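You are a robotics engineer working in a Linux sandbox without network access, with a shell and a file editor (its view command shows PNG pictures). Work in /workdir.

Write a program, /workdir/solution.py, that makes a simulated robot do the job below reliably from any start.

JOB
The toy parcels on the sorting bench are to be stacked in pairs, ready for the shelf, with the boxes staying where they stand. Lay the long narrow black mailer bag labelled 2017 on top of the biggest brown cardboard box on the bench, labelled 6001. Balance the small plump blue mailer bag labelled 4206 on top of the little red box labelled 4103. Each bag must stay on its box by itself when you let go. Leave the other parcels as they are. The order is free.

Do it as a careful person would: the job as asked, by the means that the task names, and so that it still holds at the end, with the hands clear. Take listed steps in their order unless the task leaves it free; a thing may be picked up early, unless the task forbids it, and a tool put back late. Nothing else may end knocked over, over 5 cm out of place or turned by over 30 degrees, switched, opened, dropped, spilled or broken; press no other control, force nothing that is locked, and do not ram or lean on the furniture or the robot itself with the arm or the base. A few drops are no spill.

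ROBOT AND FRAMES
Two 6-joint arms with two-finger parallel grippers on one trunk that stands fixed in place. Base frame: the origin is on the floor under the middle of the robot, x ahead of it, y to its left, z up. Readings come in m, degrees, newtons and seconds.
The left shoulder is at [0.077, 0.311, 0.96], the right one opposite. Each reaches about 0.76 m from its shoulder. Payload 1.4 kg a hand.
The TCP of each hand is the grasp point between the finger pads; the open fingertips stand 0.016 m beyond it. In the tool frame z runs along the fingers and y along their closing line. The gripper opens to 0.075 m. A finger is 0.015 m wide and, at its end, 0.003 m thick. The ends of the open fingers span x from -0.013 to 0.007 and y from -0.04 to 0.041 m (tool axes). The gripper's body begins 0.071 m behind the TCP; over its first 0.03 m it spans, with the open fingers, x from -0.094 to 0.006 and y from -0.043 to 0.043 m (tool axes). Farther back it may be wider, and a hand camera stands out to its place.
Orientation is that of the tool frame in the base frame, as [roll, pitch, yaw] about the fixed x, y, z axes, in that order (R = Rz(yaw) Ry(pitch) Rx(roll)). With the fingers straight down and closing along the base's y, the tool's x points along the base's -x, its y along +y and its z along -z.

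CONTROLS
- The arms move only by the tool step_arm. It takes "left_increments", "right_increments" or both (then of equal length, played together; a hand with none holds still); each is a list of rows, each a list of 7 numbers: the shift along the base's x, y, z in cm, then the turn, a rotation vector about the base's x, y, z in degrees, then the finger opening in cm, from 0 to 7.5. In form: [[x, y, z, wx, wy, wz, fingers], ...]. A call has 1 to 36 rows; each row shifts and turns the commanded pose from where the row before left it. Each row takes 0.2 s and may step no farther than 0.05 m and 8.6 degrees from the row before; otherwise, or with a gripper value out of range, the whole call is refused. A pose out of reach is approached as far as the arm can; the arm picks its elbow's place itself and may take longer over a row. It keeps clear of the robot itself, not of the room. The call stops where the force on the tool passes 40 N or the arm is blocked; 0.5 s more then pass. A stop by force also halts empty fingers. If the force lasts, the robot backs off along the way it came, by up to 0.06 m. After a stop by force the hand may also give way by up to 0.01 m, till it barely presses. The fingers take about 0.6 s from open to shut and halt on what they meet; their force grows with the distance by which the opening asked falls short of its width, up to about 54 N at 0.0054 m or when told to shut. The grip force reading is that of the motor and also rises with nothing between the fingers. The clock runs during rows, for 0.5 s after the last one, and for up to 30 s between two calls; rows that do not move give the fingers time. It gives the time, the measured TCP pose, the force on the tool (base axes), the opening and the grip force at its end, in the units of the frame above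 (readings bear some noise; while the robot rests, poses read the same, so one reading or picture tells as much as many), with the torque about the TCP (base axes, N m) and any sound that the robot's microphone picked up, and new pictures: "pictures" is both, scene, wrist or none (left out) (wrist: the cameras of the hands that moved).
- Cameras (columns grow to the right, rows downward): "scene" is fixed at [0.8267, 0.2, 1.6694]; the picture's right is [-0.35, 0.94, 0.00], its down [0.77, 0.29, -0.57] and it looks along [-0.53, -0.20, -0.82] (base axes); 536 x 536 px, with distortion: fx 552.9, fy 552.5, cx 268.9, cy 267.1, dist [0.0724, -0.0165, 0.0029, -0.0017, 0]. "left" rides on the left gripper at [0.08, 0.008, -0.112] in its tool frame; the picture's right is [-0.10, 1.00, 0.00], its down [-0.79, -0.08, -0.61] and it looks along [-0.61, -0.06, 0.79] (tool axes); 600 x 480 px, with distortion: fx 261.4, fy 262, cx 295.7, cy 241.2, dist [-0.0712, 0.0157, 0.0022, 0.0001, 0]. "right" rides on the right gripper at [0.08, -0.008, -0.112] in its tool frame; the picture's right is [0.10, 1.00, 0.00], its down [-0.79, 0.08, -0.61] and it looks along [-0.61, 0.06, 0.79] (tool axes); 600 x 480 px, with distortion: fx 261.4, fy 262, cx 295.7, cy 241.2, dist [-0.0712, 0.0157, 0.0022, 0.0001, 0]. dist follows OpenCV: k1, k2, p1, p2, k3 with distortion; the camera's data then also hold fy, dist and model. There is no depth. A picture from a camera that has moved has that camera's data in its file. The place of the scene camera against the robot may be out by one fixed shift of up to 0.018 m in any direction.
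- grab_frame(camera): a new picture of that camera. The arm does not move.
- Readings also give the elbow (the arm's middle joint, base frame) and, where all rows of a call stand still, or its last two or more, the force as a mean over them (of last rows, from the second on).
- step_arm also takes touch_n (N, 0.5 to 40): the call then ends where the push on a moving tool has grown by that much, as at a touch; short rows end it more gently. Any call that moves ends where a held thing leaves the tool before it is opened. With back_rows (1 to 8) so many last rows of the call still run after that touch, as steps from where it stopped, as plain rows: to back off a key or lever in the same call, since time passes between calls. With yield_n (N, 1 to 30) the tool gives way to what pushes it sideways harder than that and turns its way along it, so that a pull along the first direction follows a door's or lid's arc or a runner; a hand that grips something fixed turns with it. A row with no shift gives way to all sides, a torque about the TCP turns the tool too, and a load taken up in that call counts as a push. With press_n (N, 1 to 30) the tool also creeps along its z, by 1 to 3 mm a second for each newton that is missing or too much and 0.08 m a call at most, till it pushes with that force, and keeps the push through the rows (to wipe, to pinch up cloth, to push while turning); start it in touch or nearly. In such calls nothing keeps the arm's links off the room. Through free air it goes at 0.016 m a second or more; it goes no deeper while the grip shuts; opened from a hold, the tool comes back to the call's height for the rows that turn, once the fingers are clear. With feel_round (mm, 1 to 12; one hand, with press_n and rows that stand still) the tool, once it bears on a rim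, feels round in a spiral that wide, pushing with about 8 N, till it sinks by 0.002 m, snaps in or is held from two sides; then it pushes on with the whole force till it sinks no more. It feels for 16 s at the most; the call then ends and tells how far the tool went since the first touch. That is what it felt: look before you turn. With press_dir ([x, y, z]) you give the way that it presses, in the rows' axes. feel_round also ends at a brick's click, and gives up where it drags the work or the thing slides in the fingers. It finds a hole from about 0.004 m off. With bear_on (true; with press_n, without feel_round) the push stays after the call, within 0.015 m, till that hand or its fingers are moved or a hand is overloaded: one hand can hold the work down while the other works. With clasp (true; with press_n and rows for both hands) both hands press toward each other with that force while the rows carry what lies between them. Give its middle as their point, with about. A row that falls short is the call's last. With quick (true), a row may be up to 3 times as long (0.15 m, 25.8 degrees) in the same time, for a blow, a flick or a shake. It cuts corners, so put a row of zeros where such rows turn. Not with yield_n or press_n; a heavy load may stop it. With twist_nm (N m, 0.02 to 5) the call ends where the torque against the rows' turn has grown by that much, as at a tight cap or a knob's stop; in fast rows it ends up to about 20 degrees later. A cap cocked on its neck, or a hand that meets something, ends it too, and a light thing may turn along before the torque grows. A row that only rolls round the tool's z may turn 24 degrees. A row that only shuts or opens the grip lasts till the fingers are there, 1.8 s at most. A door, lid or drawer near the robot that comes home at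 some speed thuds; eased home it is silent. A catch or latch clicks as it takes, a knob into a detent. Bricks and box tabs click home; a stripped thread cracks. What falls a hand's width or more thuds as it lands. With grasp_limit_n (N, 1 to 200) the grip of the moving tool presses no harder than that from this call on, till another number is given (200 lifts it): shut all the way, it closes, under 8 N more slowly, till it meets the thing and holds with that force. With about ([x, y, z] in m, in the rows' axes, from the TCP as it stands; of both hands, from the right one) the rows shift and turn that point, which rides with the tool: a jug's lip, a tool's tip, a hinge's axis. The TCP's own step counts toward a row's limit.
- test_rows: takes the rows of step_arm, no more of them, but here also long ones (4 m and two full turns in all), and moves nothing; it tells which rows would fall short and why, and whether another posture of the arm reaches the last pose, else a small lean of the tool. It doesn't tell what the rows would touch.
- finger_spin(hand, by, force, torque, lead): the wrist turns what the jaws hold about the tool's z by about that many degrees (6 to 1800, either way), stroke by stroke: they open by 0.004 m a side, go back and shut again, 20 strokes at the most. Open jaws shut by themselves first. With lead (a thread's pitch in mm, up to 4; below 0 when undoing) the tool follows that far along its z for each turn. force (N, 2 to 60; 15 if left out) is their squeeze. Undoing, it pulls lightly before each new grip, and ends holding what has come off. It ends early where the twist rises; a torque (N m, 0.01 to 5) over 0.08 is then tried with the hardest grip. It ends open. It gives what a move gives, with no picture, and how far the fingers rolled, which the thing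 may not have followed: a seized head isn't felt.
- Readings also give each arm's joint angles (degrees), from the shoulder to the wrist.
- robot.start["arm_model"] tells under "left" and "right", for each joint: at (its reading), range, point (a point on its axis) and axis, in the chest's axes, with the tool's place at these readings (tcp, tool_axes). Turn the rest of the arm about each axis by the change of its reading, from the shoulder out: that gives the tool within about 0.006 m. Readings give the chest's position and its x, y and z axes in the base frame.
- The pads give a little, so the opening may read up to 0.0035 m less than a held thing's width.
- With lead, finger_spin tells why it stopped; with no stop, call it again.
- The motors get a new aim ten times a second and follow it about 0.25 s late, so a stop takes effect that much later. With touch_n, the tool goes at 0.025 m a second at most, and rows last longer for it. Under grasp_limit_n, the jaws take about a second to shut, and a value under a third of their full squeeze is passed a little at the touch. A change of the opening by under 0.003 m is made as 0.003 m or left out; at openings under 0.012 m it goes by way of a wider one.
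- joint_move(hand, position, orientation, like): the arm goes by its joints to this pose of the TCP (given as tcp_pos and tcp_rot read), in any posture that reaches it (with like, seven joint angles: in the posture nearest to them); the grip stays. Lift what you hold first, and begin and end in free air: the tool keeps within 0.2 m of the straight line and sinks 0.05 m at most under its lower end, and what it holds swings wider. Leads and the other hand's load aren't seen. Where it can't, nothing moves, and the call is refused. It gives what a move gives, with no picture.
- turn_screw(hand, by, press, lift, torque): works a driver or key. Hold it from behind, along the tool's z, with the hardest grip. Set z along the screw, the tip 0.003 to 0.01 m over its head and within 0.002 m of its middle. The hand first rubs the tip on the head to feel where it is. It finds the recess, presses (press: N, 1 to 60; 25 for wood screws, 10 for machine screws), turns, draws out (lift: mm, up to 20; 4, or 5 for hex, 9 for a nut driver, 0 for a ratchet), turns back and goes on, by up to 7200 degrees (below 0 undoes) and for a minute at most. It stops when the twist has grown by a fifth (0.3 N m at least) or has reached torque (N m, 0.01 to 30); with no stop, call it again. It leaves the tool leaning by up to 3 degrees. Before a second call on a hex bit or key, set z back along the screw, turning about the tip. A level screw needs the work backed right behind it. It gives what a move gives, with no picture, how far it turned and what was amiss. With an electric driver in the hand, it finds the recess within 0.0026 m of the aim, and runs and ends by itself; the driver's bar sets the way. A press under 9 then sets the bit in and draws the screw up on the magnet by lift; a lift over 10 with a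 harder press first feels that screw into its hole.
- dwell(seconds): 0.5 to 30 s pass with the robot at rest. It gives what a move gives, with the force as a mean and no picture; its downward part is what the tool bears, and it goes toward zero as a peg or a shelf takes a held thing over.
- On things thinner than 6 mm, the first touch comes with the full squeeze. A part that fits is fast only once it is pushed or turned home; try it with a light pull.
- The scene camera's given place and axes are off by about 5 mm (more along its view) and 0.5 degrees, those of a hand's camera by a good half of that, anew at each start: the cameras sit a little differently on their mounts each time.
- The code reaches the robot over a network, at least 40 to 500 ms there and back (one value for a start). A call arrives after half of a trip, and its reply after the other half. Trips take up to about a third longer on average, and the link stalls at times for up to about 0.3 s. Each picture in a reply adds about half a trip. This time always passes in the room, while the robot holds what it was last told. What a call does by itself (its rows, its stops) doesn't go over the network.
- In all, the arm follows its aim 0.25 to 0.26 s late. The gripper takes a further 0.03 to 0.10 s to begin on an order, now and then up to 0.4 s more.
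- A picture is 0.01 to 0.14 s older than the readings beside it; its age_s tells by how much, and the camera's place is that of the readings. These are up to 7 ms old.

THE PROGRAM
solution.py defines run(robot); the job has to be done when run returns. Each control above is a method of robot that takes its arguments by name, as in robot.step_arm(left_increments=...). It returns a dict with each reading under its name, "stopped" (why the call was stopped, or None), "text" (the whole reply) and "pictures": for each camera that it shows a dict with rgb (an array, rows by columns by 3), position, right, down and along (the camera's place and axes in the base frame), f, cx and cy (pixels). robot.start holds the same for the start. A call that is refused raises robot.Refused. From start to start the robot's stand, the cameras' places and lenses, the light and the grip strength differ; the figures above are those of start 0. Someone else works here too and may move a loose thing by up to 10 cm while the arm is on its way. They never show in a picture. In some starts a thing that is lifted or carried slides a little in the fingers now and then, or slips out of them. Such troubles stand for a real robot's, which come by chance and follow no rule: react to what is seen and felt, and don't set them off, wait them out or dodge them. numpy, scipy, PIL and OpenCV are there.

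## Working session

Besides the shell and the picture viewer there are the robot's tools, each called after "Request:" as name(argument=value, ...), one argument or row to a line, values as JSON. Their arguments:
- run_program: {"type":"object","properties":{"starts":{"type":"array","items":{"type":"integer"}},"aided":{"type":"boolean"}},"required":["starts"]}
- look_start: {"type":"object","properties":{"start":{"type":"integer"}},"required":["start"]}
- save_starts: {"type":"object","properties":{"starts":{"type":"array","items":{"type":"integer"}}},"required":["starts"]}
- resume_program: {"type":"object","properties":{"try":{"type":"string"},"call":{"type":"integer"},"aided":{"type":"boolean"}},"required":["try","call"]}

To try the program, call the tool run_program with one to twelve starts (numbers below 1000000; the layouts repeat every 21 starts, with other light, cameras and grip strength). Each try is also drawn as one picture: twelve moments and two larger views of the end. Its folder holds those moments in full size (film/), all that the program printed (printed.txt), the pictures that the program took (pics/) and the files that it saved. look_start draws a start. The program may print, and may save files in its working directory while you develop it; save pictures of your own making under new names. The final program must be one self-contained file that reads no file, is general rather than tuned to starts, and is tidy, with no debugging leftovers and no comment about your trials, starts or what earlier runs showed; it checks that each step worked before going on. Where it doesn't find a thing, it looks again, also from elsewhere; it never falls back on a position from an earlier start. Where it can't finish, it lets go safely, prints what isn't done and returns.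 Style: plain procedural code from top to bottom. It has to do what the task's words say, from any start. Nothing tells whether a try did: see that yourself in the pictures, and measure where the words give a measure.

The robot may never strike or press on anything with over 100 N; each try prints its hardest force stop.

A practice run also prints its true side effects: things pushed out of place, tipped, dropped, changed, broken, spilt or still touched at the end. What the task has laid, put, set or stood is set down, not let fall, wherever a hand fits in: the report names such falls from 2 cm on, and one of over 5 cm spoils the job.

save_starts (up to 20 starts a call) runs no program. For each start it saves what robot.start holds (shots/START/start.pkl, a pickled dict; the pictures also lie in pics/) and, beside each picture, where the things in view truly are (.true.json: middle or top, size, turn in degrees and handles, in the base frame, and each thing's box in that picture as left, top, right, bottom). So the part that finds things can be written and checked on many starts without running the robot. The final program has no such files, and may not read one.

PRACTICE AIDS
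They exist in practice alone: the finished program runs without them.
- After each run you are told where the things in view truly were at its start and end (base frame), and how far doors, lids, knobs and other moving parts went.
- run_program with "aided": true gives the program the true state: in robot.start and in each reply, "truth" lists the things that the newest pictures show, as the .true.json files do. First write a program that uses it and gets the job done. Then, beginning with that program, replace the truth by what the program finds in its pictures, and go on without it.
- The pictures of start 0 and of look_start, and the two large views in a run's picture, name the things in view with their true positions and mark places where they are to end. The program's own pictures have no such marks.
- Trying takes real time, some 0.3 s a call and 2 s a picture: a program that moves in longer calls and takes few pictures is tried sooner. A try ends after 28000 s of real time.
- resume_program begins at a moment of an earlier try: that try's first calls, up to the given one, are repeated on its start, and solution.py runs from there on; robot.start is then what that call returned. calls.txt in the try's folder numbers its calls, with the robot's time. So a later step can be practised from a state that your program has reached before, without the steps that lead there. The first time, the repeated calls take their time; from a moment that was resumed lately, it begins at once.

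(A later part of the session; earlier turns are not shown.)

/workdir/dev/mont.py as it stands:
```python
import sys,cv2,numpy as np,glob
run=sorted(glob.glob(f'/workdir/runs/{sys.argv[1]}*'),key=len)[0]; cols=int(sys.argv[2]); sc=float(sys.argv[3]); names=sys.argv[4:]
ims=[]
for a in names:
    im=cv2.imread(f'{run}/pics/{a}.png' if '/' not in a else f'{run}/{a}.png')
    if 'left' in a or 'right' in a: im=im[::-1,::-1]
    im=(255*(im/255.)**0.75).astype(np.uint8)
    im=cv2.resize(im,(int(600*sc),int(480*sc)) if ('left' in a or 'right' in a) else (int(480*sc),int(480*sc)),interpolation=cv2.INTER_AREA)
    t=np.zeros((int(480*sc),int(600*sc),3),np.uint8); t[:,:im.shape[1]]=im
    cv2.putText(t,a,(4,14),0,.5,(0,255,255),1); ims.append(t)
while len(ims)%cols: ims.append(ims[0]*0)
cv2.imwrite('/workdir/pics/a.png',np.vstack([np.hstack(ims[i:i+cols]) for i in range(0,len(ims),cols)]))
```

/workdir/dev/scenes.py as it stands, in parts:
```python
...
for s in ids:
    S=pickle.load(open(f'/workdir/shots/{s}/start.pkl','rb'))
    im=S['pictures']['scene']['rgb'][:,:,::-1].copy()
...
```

View /workdir/pics/a.png

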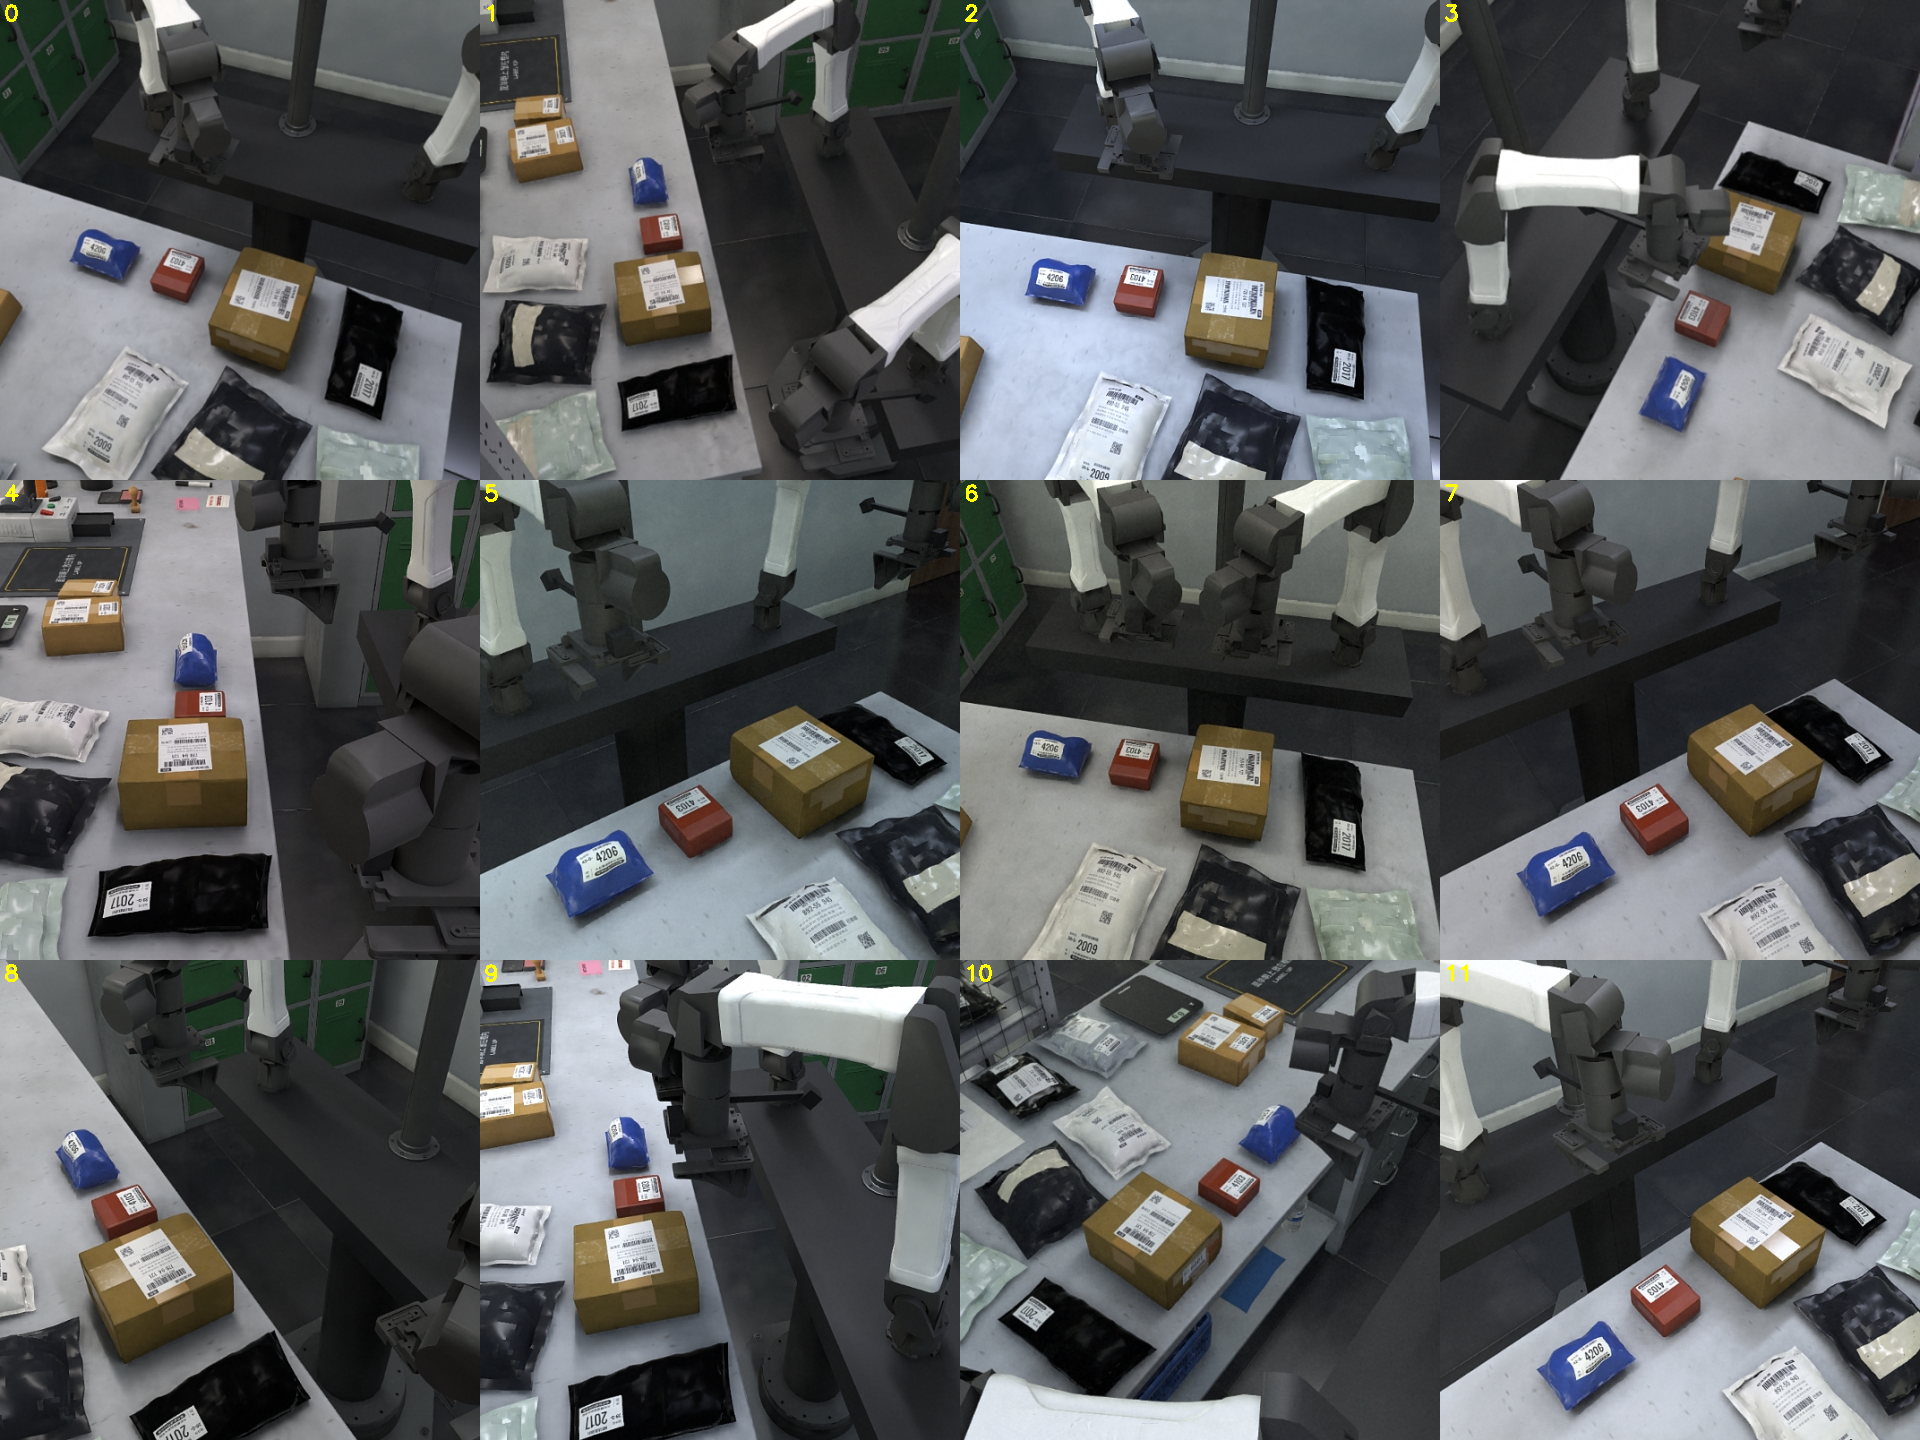

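```bash
cd /workdir/dev; python3 mont.py 005_start0 4 0.8 002_right 003_right 005_right 009_right 010_right 011_right 015_right 017_right 019_left 020_left 022_left 026_left 027_left 028_left 032_left 034_left; cat ../runs/005_start0/printed.txt | head -70
```

```text
  l t=0.8 p=[0.262 0.443 1.009] e=[ 2.  3. -1.] Fz=1.2 o=0.075 gf=0.1  
plan [90. 90.] 0 0
  r t=4.2 p=[ 0.408 -0.289  0.957] e=[-2.  1.  2.] Fz=-0.4 o=0.075 gf=0.1  
plan [90. 90.] 0 0
  r t=5.3 p=[ 0.414 -0.268  0.904] e=[4. 2. 5.] Fz=2.2 o=0.075 gf=0.1  
  r t=6.7 p=[ 0.408 -0.27   0.87 ] e=[2. 2. 6.] Fz=2.0 o=0.075 gf=0.0  
  r t=8.5 p=[ 0.411 -0.271  0.82 ] e=[ 4.  0. 11.] Fz=3.0 o=0.075 gf=0.0  
  r t=10.9 p=[ 0.411 -0.272  0.819] e=[ 3. -0. 11.] Fz=0.7 o=0.0267 gf=2.2 stopped in row 1 (right hand): the held thing left the tool; the comma 
  r t=11.5 p=[ 0.411 -0.272  0.819] e=[0. 0. 0.] Fz=1.4 o=0.0246 gf=5.3 stopped in row 1 (right hand): the held thing left the tool; the comma 
  r t=13.1 p=[ 0.406 -0.272  0.85 ] e=[-5. -1. -9.] Fz=-4.6 o=0.0245 gf=4.7  
  r t=14.3 p=[ 0.412 -0.271  0.895] e=[-4.  0. -9.] Fz=-4.0 o=0.0243 gf=4.2  
  r t=16.1 p=[ 0.403 -0.192  0.895] e=[-3. -1. -0.] Fz=-2.5 o=0.0243 gf=4.6  
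  r t=17.9 p=[ 0.397 -0.11   0.893] e=[-3.  0. -3.] Fz=-3.4 o=0.0243 gf=3.9  
  r t=19.2 p=[ 0.4   -0.109  0.875] e=[-0.  1.  2.] Fz=0.7 o=0.0243 gf=4.1  
  r t=20.5 p=[ 0.401 -0.109  0.864] e=[1. 2. 5.] Fz=0.0 o=0.0243 gf=3.6  
  r t=21.7 p=[ 0.402 -0.108  0.864] e=[2. 3. 5.] Fz=0.9 o=0.0504 gf=0.0  
  r t=23.1 p=[ 0.402 -0.109  0.864] e=[1. 3. 5.] Fz=0.8 o=0.075 gf=0.1  
  r t=25.1 p=[ 0.399 -0.11   0.924] e=[-1. -0. -7.] Fz=-1.7 o=0.075 gf=0.2  
  r t=26.4 p=[ 0.398 -0.129  0.983] e=[-3.  1. -8.] Fz=-3.4 o=0.075 gf=0.0  
[{'name': 'mailer bag', 'centre': [0.402, -0.111, 0.857], 'corners': [[0.445, -0.056, 0.847], [0.362, -0.053, 0.847], [0.36, -0.166, 0.848], [0.441, -0.171, 0.848]], 'top_z': 0.904}] [ 0.4  -0.11  0.78  0.  ]
  r t=29.7 p=[ 0.262 -0.361  1.01 ] e=[ 2. -1. -0.] Fz=0.3 o=0.075 gf=0.0  
plan [0. 0.] 0 0
  l t=32.1 p=[0.393 0.278 0.936] e=[-3.  2.  4.] Fz=-2.2 o=0.075 gf=0.2  
plan [0. 0.] 0 0
  l t=33.3 p=[0.417 0.278 0.885] e=[1. 2. 8.] Fz=0.3 o=0.075 gf=0.0  
  l t=34.6 p=[0.417 0.277 0.844] e=[3. 3. 5.] Fz=2.0 o=0.075 gf=0.0  
  l t=36.5 p=[0.419 0.276 0.808] e=[ 5.  3. 21.] Fz=9.5 o=0.0747 gf=0.0  
  l t=42.8 p=[0.42  0.276 0.802] e=[ 6.  3. 15.] Fz=4.7 o=0.0077 gf=22.2  
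  l t=44.8 p=[0.418 0.277 0.832] e=[ -2.   2. -11.] Fz=-3.4 o=0.0067 gf=16.7  
  l t=46.6 p=[0.424 0.276 0.935] e=[ 2.  2. -8.] Fz=-3.4 o=0.0078 gf=23.3  
  l t=48.4 p=[0.421 0.183 0.931] e=[ 1.  5. -1.] Fz=-2.3 o=0.0066 gf=16.6  
  l t=50.1 p=[0.42  0.083 0.932] e=[-0.  3. -0.] Fz=-4.2 o=0.0062 gf=14.8  
  l t=51.5 p=[0.421 0.082 0.913] e=[1. 2. 4.] Fz=2.2 o=0.0066 gf=15.6  
  l t=52.8 p=[0.42  0.081 0.903] e=[2. 3. 9.] Fz=5.7 o=0.0067 gf=16.6  
  l t=54.0 p=[0.419 0.081 0.902] e=[0. 3. 8.] Fz=4.7 o=0.0363 gf=0.0  
  l t=55.4 p=[0.423 0.082 0.902] e=[4. 4. 8.] Fz=2.2 o=0.075 gf=0.0  
  l t=57.6 p=[0.418 0.084 0.953] e=[ -2.   4. -15.] Fz=-3.1 o=0.075 gf=0.1  ['left hand out of reach, approached as far as the arm can: row 7 (row 7: joint 4 at its end (1 is at the shoulder); short by 0.011 m and 0.0 degrees)']
  l t=58.4 p=[0.417 0.084 0.953] e=[ 17.   4. -75.] Fz=0.9 o=0.075 gf=0.1  ['left hand out of reach, approached as far as the arm can: row 1 (row 1: joint 4 at its end (1 is at the shoulder); short by 0.018 m and 0.0 degrees)']
[{'name': 'mailer bag', 'centre': [0.421, 0.037, 0.891], 'corners': [[0.542, 0.039, 0.883], [0.506, 0.133, 0.887], [0.308, 0.048, 0.888], [0.344, -0.067, 0.887]], 'top_z': 0.926}] [0.42 0.08 0.78 0.  ]
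  l t=62.0 p=[0.258 0.441 1.02 ] e=[-2.  1. 10.] Fz=-4.3 o=0.075 gf=0.1  
```

View /workdir/pics/a.png

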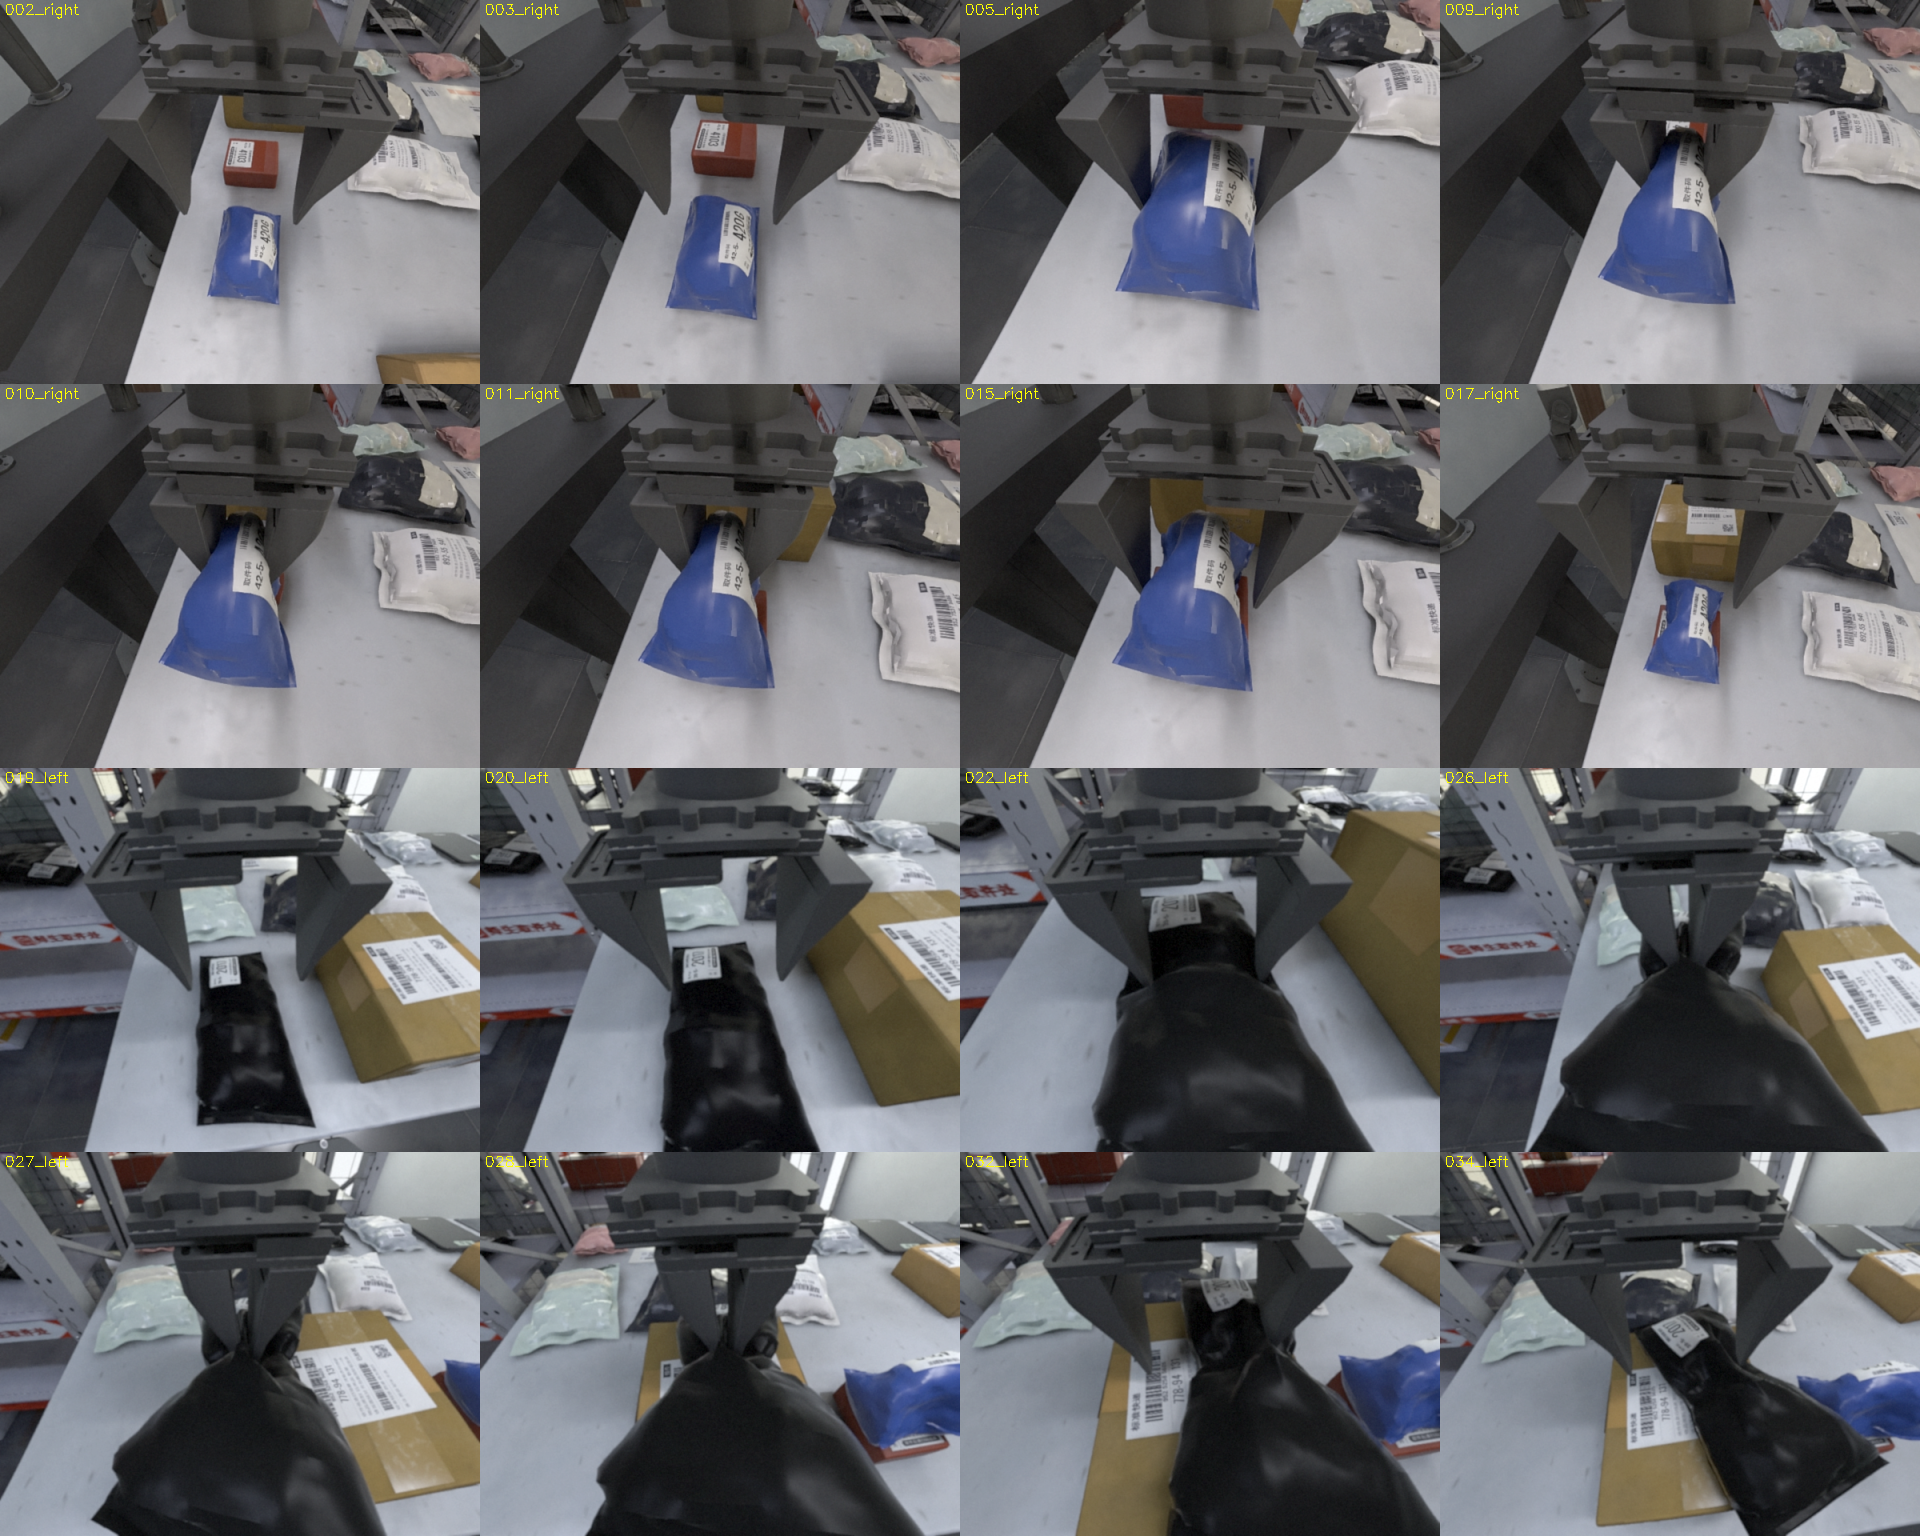

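```bash
cd /workdir/dev; python3 - <<'E'
import pickle,numpy as np
S=pickle.load(open('/workdir/shots/0/start.pkl','rb'))
print({k:(v if k not in('pictures','text','arm_model') else '...') for k,v in S.items()})
print({k:(v if k!='rgb' else v.shape) for k,v in S['pictures']['left'].items()})
print(S['arm_model']['left'])
R=pickle.load(open('/workdir/runs/005_start0/rec.pkl','rb'))
print(len(R),R[0].keys())
for r in R: print(r['clock'],r['hand'],list(r['pictures']),[ (t['name'][:3],t['centre']) for t in r['truth']])
print(R[3]['truth'])
E
for r in 005_start10 007_start3 008_start3 008_start13; do echo == $r; tail -5 ../runs/$r/printed.txt | cut -c1-300; done; ls ../runs/008_start3
```

```text
{'stopped': None, 'text': '...', 'clock': 0.0, 'left_tcp_pos': [0.2632, 0.4589, 1.0091], 'left_tcp_rot': [179.3, -0.1, -179.8], 'left_wrist_force': [-0.1, -0.3, 0.9], 'left_ft_torque': [0.04, 0.0, 0.01], 'left_opening': 0.075, 'left_finger_force': 0.0, 'left_joint angles': [-32.4, 4.8, 0.0, 93.0, 81.9, 90.7, -32.2], 'left_elbow': [0.095, 0.3221, 1.2233], 'right_tcp_pos': [0.2583, -0.0905, 1.0117], 'right_tcp_rot': [179.8, 0.5, -180.0], 'right_wrist_force': [-0.4, 0.0, -0.6], 'right_ft_torque': [0.03, -0.01, 0.0], 'right_opening': 0.075, 'right_finger_force': 0.1, 'right_joint angles': [41.0, 10.5, 0.0, 85.7, 83.3, 90.2, 40.9], 'right_elbow': [0.1119, -0.2548, 1.2199], 'chest position': [-0.0002, -0.0, 0.96], 'chest axes': [[1.0, 0.0, 0.0], [0.0, 1.0, 0.0], [0.0, 0.0, 1.0]], 'pictures': '...', 'arm_model': '...'}
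{'position': array([0.1828, 0.4656, 1.1208]), 'right': array([0.0943, 0.9954, 0.0121]), 'down': array([ 0.7888, -0.0822,  0.609 ]), 'along': array([ 0.6073, -0.048 , -0.7931]), 'f': 261.4, 'cx': 295.7, 'cy': 241.2, 'fy': 262.0, 'dist': array([-0.0712,  0.0157,  0.0022,  0.0001,  0.    ]), 'model': 'radial', 'age_s': 0.046, 'rgb': (480, 600, 3)}
{'at': [-32.39, 4.78, 0.0, 93.01, 81.93, 90.67, -32.16], 'range': [[-148.0, 173.0], [-88.0, 118.0], [0.0, 0.0], [2.0, 175.0], [-88.0, 88.0], [2.0, 178.0], [-118.0, 118.0]], 'point': [[0.06, 0.3, -0.0409], [0.0769, 0.3107, 0.0], [0.0769, 0.3107, 0.0], [0.0955, 0.3225, 0.2631], [0.3073, 0.4569, 0.2893], [0.341, 0.4782, 0.2155], [0.3075, 0.4575, 0.18]], 'axis': [[0.0, 0.0, -1.0], [-0.5357, 0.8444, 0.0], [0.0, 0.0, 0.0], [-0.5357, 0.8444, 0.0], [-0.5357, 0.8444, 0.0], [0.8444, 0.5356, 0.0048], [0.0022, -0.0125, 0.9999]], 'slides': [False, False, False, False, False, False, False], 'tcp': [0.2633, 0.459, 0.0491], 'tool_axes': [[-1.0, -0.004, 0.0021], [-0.004, 0.9999, 0.0125], [-0.0022, 0.0125, -0.9999]]}
18 dict_keys(['stopped', 'clock', 'left_tcp_pos', 'left_tcp_rot', 'left_wrist_force', 'left_ft_torque', 'left_opening', 'left_finger_force', 'left_joint angles', 'left_elbow', 'right_tcp_pos', 'right_tcp_rot', 'right_wrist_force', 'right_ft_torque', 'right_opening', 'right_finger_force', 'right_joint angles', 'right_elbow', "right joints allow a turn about the tool's z of", 'chest position', 'chest axes', 'truth', 'pictures', 'hand'])
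4.2 right ['scene', 'right'] [('mai', [0.416, 0.276, 0.805]), ('par', [0.42, 0.08, 0.827]), ('mai', [0.41, -0.27, 0.821]), ('par', [0.4, -0.11, 0.801]), ('par', [0.65, -0.425, 0.815]), ('mai', [0.682, -0.089, 0.807])]
5.3 right ['scene', 'right'] [('mai', [0.416, 0.276, 0.805]), ('par', [0.42, 0.08, 0.827]), ('mai', [0.41, -0.27, 0.821]), ('par', [0.4, -0.11, 0.801]), ('par', [0.65, -0.425, 0.815]), ('mai', [0.682, -0.089, 0.807])]
8.5 right ['scene', 'right'] [('mai', [0.416, 0.276, 0.805]), ('par', [0.42, 0.08, 0.827]), ('mai', [0.411, -0.27, 0.813]), ('par', [0.4, -0.11, 0.801]), ('par', [0.65, -0.425, 0.815]), ('mai', [0.682, -0.089, 0.807])]
14.3 right ['scene', 'right'] [('mai', [0.416, 0.276, 0.805]), ('par', [0.42, 0.08, 0.827]), ('mai', [0.411, -0.27, 0.887]), ('par', [0.4, -0.11, 0.801]), ('par', [0.65, -0.425, 0.815]), ('mai', [0.682, -0.089, 0.807])]
16.1 right ['scene', 'right'] [('mai', [0.416, 0.276, 0.805]), ('par', [0.42, 0.08, 0.827]), ('mai', [0.404, -0.193, 0.888]), ('par', [0.4, -0.11, 0.801]), ('mai', [0.682, -0.089, 0.807]), ('par', [0.65, -0.425, 0.815]), ('mai', [0.661, 0.116, 0.809])]
17.9 right ['scene', 'right'] [('mai', [0.416, 0.276, 0.805]), ('par', [0.42, 0.08, 0.827]), ('mai', [0.4, -0.113, 0.885]), ('par', [0.4, -0.11, 0.801]), ('mai', [0.682, -0.089, 0.807]), ('mai', [0.661, 0.116, 0.809]), ('par', [0.65, -0.425, 0.815])]
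23.1 right ['scene', 'right'] [('mai', [0.416, 0.276, 0.805]), ('par', [0.42, 0.08, 0.827]), ('mai', [0.402, -0.11, 0.857]), ('par', [0.4, -0.11, 0.801]), ('mai', [0.682, -0.089, 0.807]), ('mai', [0.661, 0.116, 0.809]), ('par', [0.65, -0.425, 0.815])]
26.4 right ['scene', 'right'] [('mai', [0.416, 0.276, 0.805]), ('par', [0.42, 0.08, 0.827]), ('mai', [0.402, -0.111, 0.857]), ('par', [0.4, -0.11, 0.801]), ('mai', [0.682, -0.089, 0.807]), ('mai', [0.661, 0.116, 0.809]), ('par', [0.65, -0.425, 0.815])]
29.7 right ['scene', 'right'] [('mai', [0.416, 0.276, 0.805]), ('par', [0.42, 0.08, 0.827]), ('mai', [0.402, -0.111, 0.857]), ('par', [0.4, -0.11, 0.801]), ('par', [0.65, -0.425, 0.815])]
32.1 left ['scene', 'left'] [('mai', [0.416, 0.276, 0.805]), ('par', [0.42, 0.08, 0.827]), ('mai', [0.402, -0.111, 0.857]), ('par', [0.4, -0.11, 0.801]), ('mai', [0.665, 0.332, 0.801]), ('mai', [0.661, 0.116, 0.809]), ('par', [0.65, -0.425, 0.815])]
33.3 left ['scene', 'left'] [('mai', [0.416, 0.276, 0.805]), ('par', [0.42, 0.08, 0.827]), ('mai', [0.402, -0.111, 0.857]), ('par', [0.4, -0.11, 0.801]), ('mai', [0.665, 0.332, 0.801]), ('mai', [0.661, 0.116, 0.809]), ('par', [0.65, -0.425, 0.815])]
36.5 left ['scene', 'left'] [('mai', [0.418, 0.277, 0.798]), ('par', [0.42, 0.08, 0.827]), ('mai', [0.402, -0.111, 0.857]), ('par', [0.4, -0.11, 0.801]), ('mai', [0.665, 0.332, 0.801]), ('mai', [0.661, 0.116, 0.809]), ('par', [0.65, -0.425, 0.815]), ('mai', [0.682, -0.089, 0.807])]
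46.6 left ['scene', 'left'] [('mai', [0.422, 0.271, 0.928]), ('par', [0.42, 0.08, 0.827]), ('mai', [0.402, -0.111, 0.857]), ('par', [0.4, -0.11, 0.801]), ('mai', [0.665, 0.332, 0.801]), ('mai', [0.661, 0.116, 0.809]), ('par', [0.65, -0.425, 0.815])]
48.4 left ['scene', 'left'] [('mai', [0.415, 0.18, 0.92]), ('par', [0.42, 0.08, 0.827]), ('mai', [0.402, -0.111, 0.857]), ('par', [0.4, -0.11, 0.801]), ('mai', [0.661, 0.116, 0.809]), ('mai', [0.665, 0.332, 0.801]), ('mai', [0.682, -0.089, 0.807]), ('par', [0.65, -0.425, 0.815])]
50.1 left ['scene', 'left'] [('mai', [0.412, 0.079, 0.922]), ('par', [0.42, 0.08, 0.827]), ('mai', [0.402, -0.111, 0.857]), ('par', [0.4, -0.11, 0.801]), ('mai', [0.661, 0.116, 0.809]), ('mai', [0.682, -0.089, 0.807]), ('mai', [0.665, 0.332, 0.801]), ('par', [0.65, -0.425, 0.815])]
55.4 left ['scene', 'left'] [('mai', [0.414, 0.045, 0.892]), ('par', [0.42, 0.08, 0.827]), ('mai', [0.402, -0.111, 0.857]), ('par', [0.4, -0.11, 0.801]), ('mai', [0.661, 0.116, 0.809]), ('mai', [0.682, -0.089, 0.807]), ('mai', [0.665, 0.332, 0.801]), ('par', [0.65, -0.425, 0.815])]
58.4 left ['scene', 'left'] [('mai', [0.421, 0.037, 0.891]), ('par', [0.42, 0.08, 0.827]), ('mai', [0.402, -0.111, 0.857]), ('par', [0.4, -0.11, 0.801]), ('mai', [0.661, 0.116, 0.809]), ('mai', [0.682, -0.089, 0.807]), ('mai', [0.665, 0.332, 0.801]), ('par', [0.65, -0.425, 0.815])]
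62.0 left ['scene', 'left'] [('mai', [0.421, 0.037, 0.891]), ('par', [0.42, 0.08, 0.827]), ('mai', [0.402, -0.111, 0.857]), ('par', [0.4, -0.11, 0.801]), ('par', [0.65, -0.425, 0.815])]
[{'name': 'mailer bag', 'centre': [0.416, 0.276, 0.805], 'size': [0.235, 0.117, 0.05], 'yaw': 0.0, 'tilt': 0, 'foot_top_z': [0.78, 0.83]}, {'name': 'parcel box', 'centre': [0.42, 0.08, 0.827], 'size': [0.149, 0.18, 0.095], 'yaw': -90.0, 'tilt': 0, 'foot_top_z': [0.78, 0.875]}, {'name': 'mailer bag', 'centre': [0.411, -0.27, 0.887], 'corners': [[0.45, -0.327, 0.877], [0.451, -0.219, 0.882], [0.375, -0.214, 0.874], [0.37, -0.322, 0.878]], 'top_z': 0.935}, {'name': 'parcel box', 'centre': [0.4, -0.11, 0.801], 'size': [0.08, 0.09, 0.042], 'yaw': -90.0, 'tilt': 0, 'foot_top_z': [0.78, 0.822]}, {'name': 'parcel box', 'centre': [0.65, -0.425, 0.815], 'size': [0.13, 0.16, 0.07], 'yaw': -84.0, 'tilt': 0, 'foot_top_z': [0.78, 0.85]}, {'name': 'mailer bag', 'centre': [0.682, -0.089, 0.807], 'size': [0.174, 0.23, 0.053], 'yaw': -90.0, 'tilt': 0, 'foot_top_z': [0.78, 0.833]}]
== 005_start10
  l t=58.5 p=[0.523 0.032 0.909] e=[4. 3. 4.] Fz=1.8 o=0.075 gf=0.2  
  l t=60.6 p=[0.494 0.035 0.954] e=[  3.   5. -11.] Fz=-1.7 o=0.075 gf=0.1  
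  l t=61.9 p=[0.449 0.031 1.012] e=[ 4.  1. -7.] Fz=4.7 o=0.075 gf=0.0  
[{'name': 'mailer bag', 'centre': [0.531, 0.004, 0.893], 'corners': [[0.644, -0.038, 0.885], [0.646, 0.063, 0.884], [0.432, 0.055, 0.897], [0.421, -0.065, 0.896]], 'top_z': 0.922}] [0.52 0.03 0.78 0.  ]
  l t=65.8 p=[0.262 0.439 1.008] e=[ 2. -1. -2.] Fz=-4.0 o=0.075 gf=0.0  
== 007_start3
z0.79 g2.5 0: z=0.800 F=7.0 z=0.795 gf=5.5 s [33,-10,-153] [-413,-81,-947][] gf=0.1 open [-413,-80,-908][-413,-80,-928][-414,-81,-951] END [-420.  -80.] -0.095
== 008_start3
z0.785 g16 0: z=0.795 F=7.5 k1 o=0.0091 z=0.792 gf=14.5 s [34,3,-152] [-411,-80,-945][] [-411,-80,-945] o=0.0 gf=17.2 open [-412,-80,-906][-411,-80,-924][-411,-80,-950] END [-420.  -80.] -0.095
== 008_start13
z0.785 g16 0: z=0.802 F=10.2 k2 o=0.0107 z=0.801 gf=15.6 [6,-3,-13] [6,-2,-11][-25,10,-41,-18] [8,-2,-12] o=0.0105 gf=15.6 open [4,6,-10][3,8,-10][2,13,-13] END [ 0. 61.] 0.794
calls.txt
film
film.png
log.txt
pics
printed.txt
solution.py
```

Request:
save_starts(
  starts=[20,21,22,23,24,25,26,27,28,29,30,31,32,33,34,35,36,37,38,39],
)

```text
shots/20: start.pkl, pics/000_scene.true.json, pics/000_right.true.json, pics/000_left.true.json
shots/21: start.pkl, pics/000_scene.true.json, pics/000_right.true.json, pics/000_left.true.json
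shots/22: start.pkl, pics/000_scene.true.json, pics/000_right.true.json, pics/000_left.true.json
shots/23: start.pkl, pics/000_scene.true.json, pics/000_right.true.json, pics/000_left.true.json
shots/24: start.pkl, pics/000_scene.true.json, pics/000_right.true.json, pics/000_left.true.json
shots/25: start.pkl, pics/000_scene.true.json, pics/000_right.true.json, pics/000_left.true.json
shots/26: start.pkl, pics/000_scene.true.json, pics/000_right.true.json, pics/000_left.true.json
shots/27: start.pkl, pics/000_scene.true.json, pics/000_right.true.json, pics/000_left.true.json
shots/28: start.pkl, pics/000_scene.true.json, pics/000_right.true.json, pics/000_left.true.json
shots/29: start.pkl, pics/000_scene.true.json, pics/000_right.true.json, pics/000_left.true.json
shots/30: start.pkl, pics/000_scene.true.json, pics/000_right.true.json, pics/000_left.true.json
shots/31: start.pkl, pics/000_scene.true.json, pics/000_right.true.json, pics/000_left.true.json
shots/32: start.pkl, pics/000_scene.true.json, pics/000_right.true.json, pics/000_left.true.json
shots/33: start.pkl, pics/000_scene.true.json, pics/000_right.true.json, pics/000_left.true.json
shots/34: start.pkl, pics/000_scene.true.json, pics/000_right.true.json, pics/000_left.true.json
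shots/35: start.pkl, pics/000_scene.true.json, pics/000_right.true.json, pics/000_left.true.json
shots/36: start.pkl, pics/000_scene.true.json, pics/000_right.true.json, pics/000_left.true.json
shots/37: start.pkl, pics/000_scene.true.json, pics/000_right.true.json, pics/000_left.true.json
shots/38: start.pkl, pics/000_scene.true.json, pics/000_right.true.json, pics/000_left.true.json
shots/39: start.pkl, pics/000_scene.true.json, pics/000_right.true.json, pics/000_left.true.json
```

```bash
cd /workdir/dev; cat > base.py <<'E'
import itertools

import cv2
import numpy as np
from scipy.optimize import least_squares
from scipy.spatial.transform import Rotation

UP = np.array([0.0, 0.0, 1.0])
HANDS = ("left", "right")
BENCH_Z = .78
SHAPE = {
    "blue": ((0, .06, .045), (.024, .12, .085), (.06, .08, .06), (.081, .035, .025)),
    "black": ((0, .19, .07), (.012, .235, .11), (.035, .19, .08), (.045, .15, .04)),
    "red": ((0, .09, .08), (.042, .09, .08)),
    "brown": ((0, .18, .149), (.095, .18, .149)),
}
SIZE = {"blue": (.12, .085, .081), "black": (.235, .11, .05), "red": (.09, .08, .042), "brown": (.18, .149, .095)}


def turn(vector):
    return cv2.Rodrigues(np.asarray(vector, float))[0]


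def turn_of(matrix):
    return Rotation.from_matrix(matrix).as_rotvec()


def tool_pose(reading, hand):
    return (np.array(reading[hand + "_tcp_pos"], float),
            Rotation.from_euler("xyz", reading[hand + "_tcp_rot"], degrees=True).as_matrix())


def arm_chain(state, hand, angles):
    model = state["arms"][hand]
    rot, shift = np.array(state["reading"]["chest axes"], float).T, np.array(state["reading"]["chest position"], float)
    points, axes = [], []
    for at, point, axis, angle in zip(model["at"], model["point"], model["axis"], angles):
        points.append(rot @ point + shift)
        axes.append(rot @ axis)
        step = turn(np.multiply(axis, np.radians(angle - at)))
        shift = shift + rot @ (point - step @ point)
        rot = rot @ step
    return np.array(points), np.array(axes), rot @ model["tcp"] + shift, rot @ np.array(model["tool_axes"]).T


def project(view, points):
    local = (points - view["pos"]) @ view["rot"].T
    return local[..., :2] / np.maximum(local[..., 2:], .01) * view["focal"] + view["centre"]


def fill_hull(mask, pixels):
    cv2.fillConvexPoly(mask, cv2.convexHull(np.clip(pixels, -9000, 9000).round().astype(np.int32)), 1)


def hand_parts(opening):
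    gap = opening / 2
    finger = np.array([(x, y, z) for xs, ys, z in (((-.013, .007), (gap, gap + .004), .016),
                                                    ((-.03, .012), (gap, gap + .034), -.058))
                       for x in xs for y in ys])
    rail = np.array(list(itertools.product((-.095, .012), (-.05, .05), (-.058, -.17))))
    slide = np.array(list(itertools.product((-.05, .012), (-gap - .034, gap + .034), (-.056, -.07))))
    return finger, finger * [1, -1, 1], rail, slide


def robot_mask(state, view, shape):
    mask = np.zeros(shape, np.uint8)
    reading = state["reading"]
    for hand in HANDS:
        tcp, axes = tool_pose(reading, hand)
        parts = [tcp + part @ axes.T for part in hand_parts(reading[hand + "_opening"])]
        if view["name"] == "scene":
            joints = arm_chain(state, hand, reading[hand + "_joint angles"])[0]
            ball = np.array([p for p in itertools.product((-1, 0, 1), repeat=3) if any(p)])
            ball = ball / np.linalg.norm(ball, axis=1, keepdims=True)
            parts += [np.r_[a + .045 * ball, b + .045 * ball] for a, b in zip(joints[2:], joints[3:])]
            parts.append(tcp + np.r_[[0, 0, -.112] + .015 * ball, [.085, 0, -.112] + .025 * ball] @ axes.T)
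        elif view["name"] != hand:
            continue
        for part in parts:
            fill_hull(mask, project(view, part))
    return cv2.dilate(mask, np.ones((9, 9), np.uint8)) > 0


def make_view(state, name):
    picture = state["reading"]["pictures"][name]
    view = {"name": name, "pos": np.array(picture["position"], float),
            "rot": np.array([picture["right"], picture["down"], picture["along"]], float),
            "focal": np.array([picture["f"], picture.get("fy", picture["f"])]),
            "centre": np.array([picture["cx"], picture["cy"]])}
    lens = np.array([[view["focal"][0], 0, view["centre"][0]], [0, view["focal"][1], view["centre"][1]], [0, 0, 1]])
    dist = np.array(picture.get("dist", np.zeros(5)), float)
    rgb = cv2.undistort(cv2.GaussianBlur(picture["rgb"].astype(np.float32), (0, 0), .8), lens, dist)
    seen = cv2.undistort(np.ones(rgb.shape[:2], np.float32), lens, dist) > .99
    seen &= ~robot_mask(state, view, seen.shape)
    light = rgb[seen & (rgb.max(2) < 1.3 * rgb.min(2))]
    level = light.mean(1)
    white = np.median(light[(level > .7 * np.percentile(level, 95))], 0)
    r, g, b = np.moveaxis(rgb / white, 2, 0)
    high, low = np.maximum(np.maximum(r, g), b), np.minimum(np.minimum(r, g), b)
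    view["rgb"] = rgb / white
    view["seen"] = seen
    view["masks"] = {key: mask & seen for key, mask in {
        "blue": (b > 1.45 * r) & (b > 1.25 * g) & (b > .2),
        "red": (r > 1.55 * g) & (r > 1.55 * b) & (r > .2),
        "brown": (r > 1.08 * g) & (r <= 1.55 * g) & (g > 1.25 * b) & (r > .18),
        "black": high < .14,
        "bench": (low > .42) & (high < 1.25 * low)}.items()}
    return view
E
cat > show.py <<'E'
import pickle,json,cv2,numpy as np
COL={'blue':(255,80,0),'red':(0,0,255),'brown':(0,170,255),'black':(0,255,0),'bench':(255,255,255)}
def paint(v):
    im=(np.clip(v['rgb'][:,:,::-1]*.8,0,1)**.7*255).astype(np.uint8)
    o=im.copy()
    for k,m in v['masks'].items(): o[m]=COL[k]
    o[~v['seen']]=(o[~v['seen']]*[1,.5,1]).astype(np.uint8)
    return o
def plain(v):
    return np.ascontiguousarray((np.clip(v['rgb'][:,:,::-1]*.8,0,1)**.7*255).astype(np.uint8))
def sheet(ims,cols,sc,labels=None,out='/workdir/pics/a.png'):
    T=[]
    for i,im in enumerate(ims):
        if im.shape[1]==600: im=im[::-1,::-1]
        k=480*sc/im.shape[0]
        im=cv2.resize(im,None,fx=k,fy=k,interpolation=cv2.INTER_AREA)
        W=int(600*sc) if any(j.shape[1]==600 for j in ims) else int(480*sc)
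        t=np.zeros((int(480*sc),W,3),np.uint8); t[:im.shape[0],:im.shape[1]]=im[:t.shape[0],:W]
        if labels: cv2.putText(t,str(labels[i]),(4,14),0,.5,(0,255,255),1)
        T.append(t)
    while len(T)%cols: T.append(T[0]*0)
    cv2.imwrite(out,np.vstack([np.hstack(T[i:i+cols]) for i in range(0,len(T),cols)]))
def shot(s): return pickle.load(open(f'/workdir/shots/{s}/start.pkl','rb'))
def rec(s,run='005'): return pickle.load(open(f'/workdir/runs/{run}_start{s}/rec.pkl','rb'))
E
cat > t1.py <<'E'
from base import *
from show import *
S=shot(0); R=rec(0); ims=[]
for i in (0,2,4,7,9,11,13,16):
    r=R[i]; st={'arms':S['arm_model'],'reading':r}
    for n in r['pictures']: ims.append(paint(make_view(st,n)))
sheet(ims,4,.8)
E
python3 t1.py
```

```text
(no output)
```

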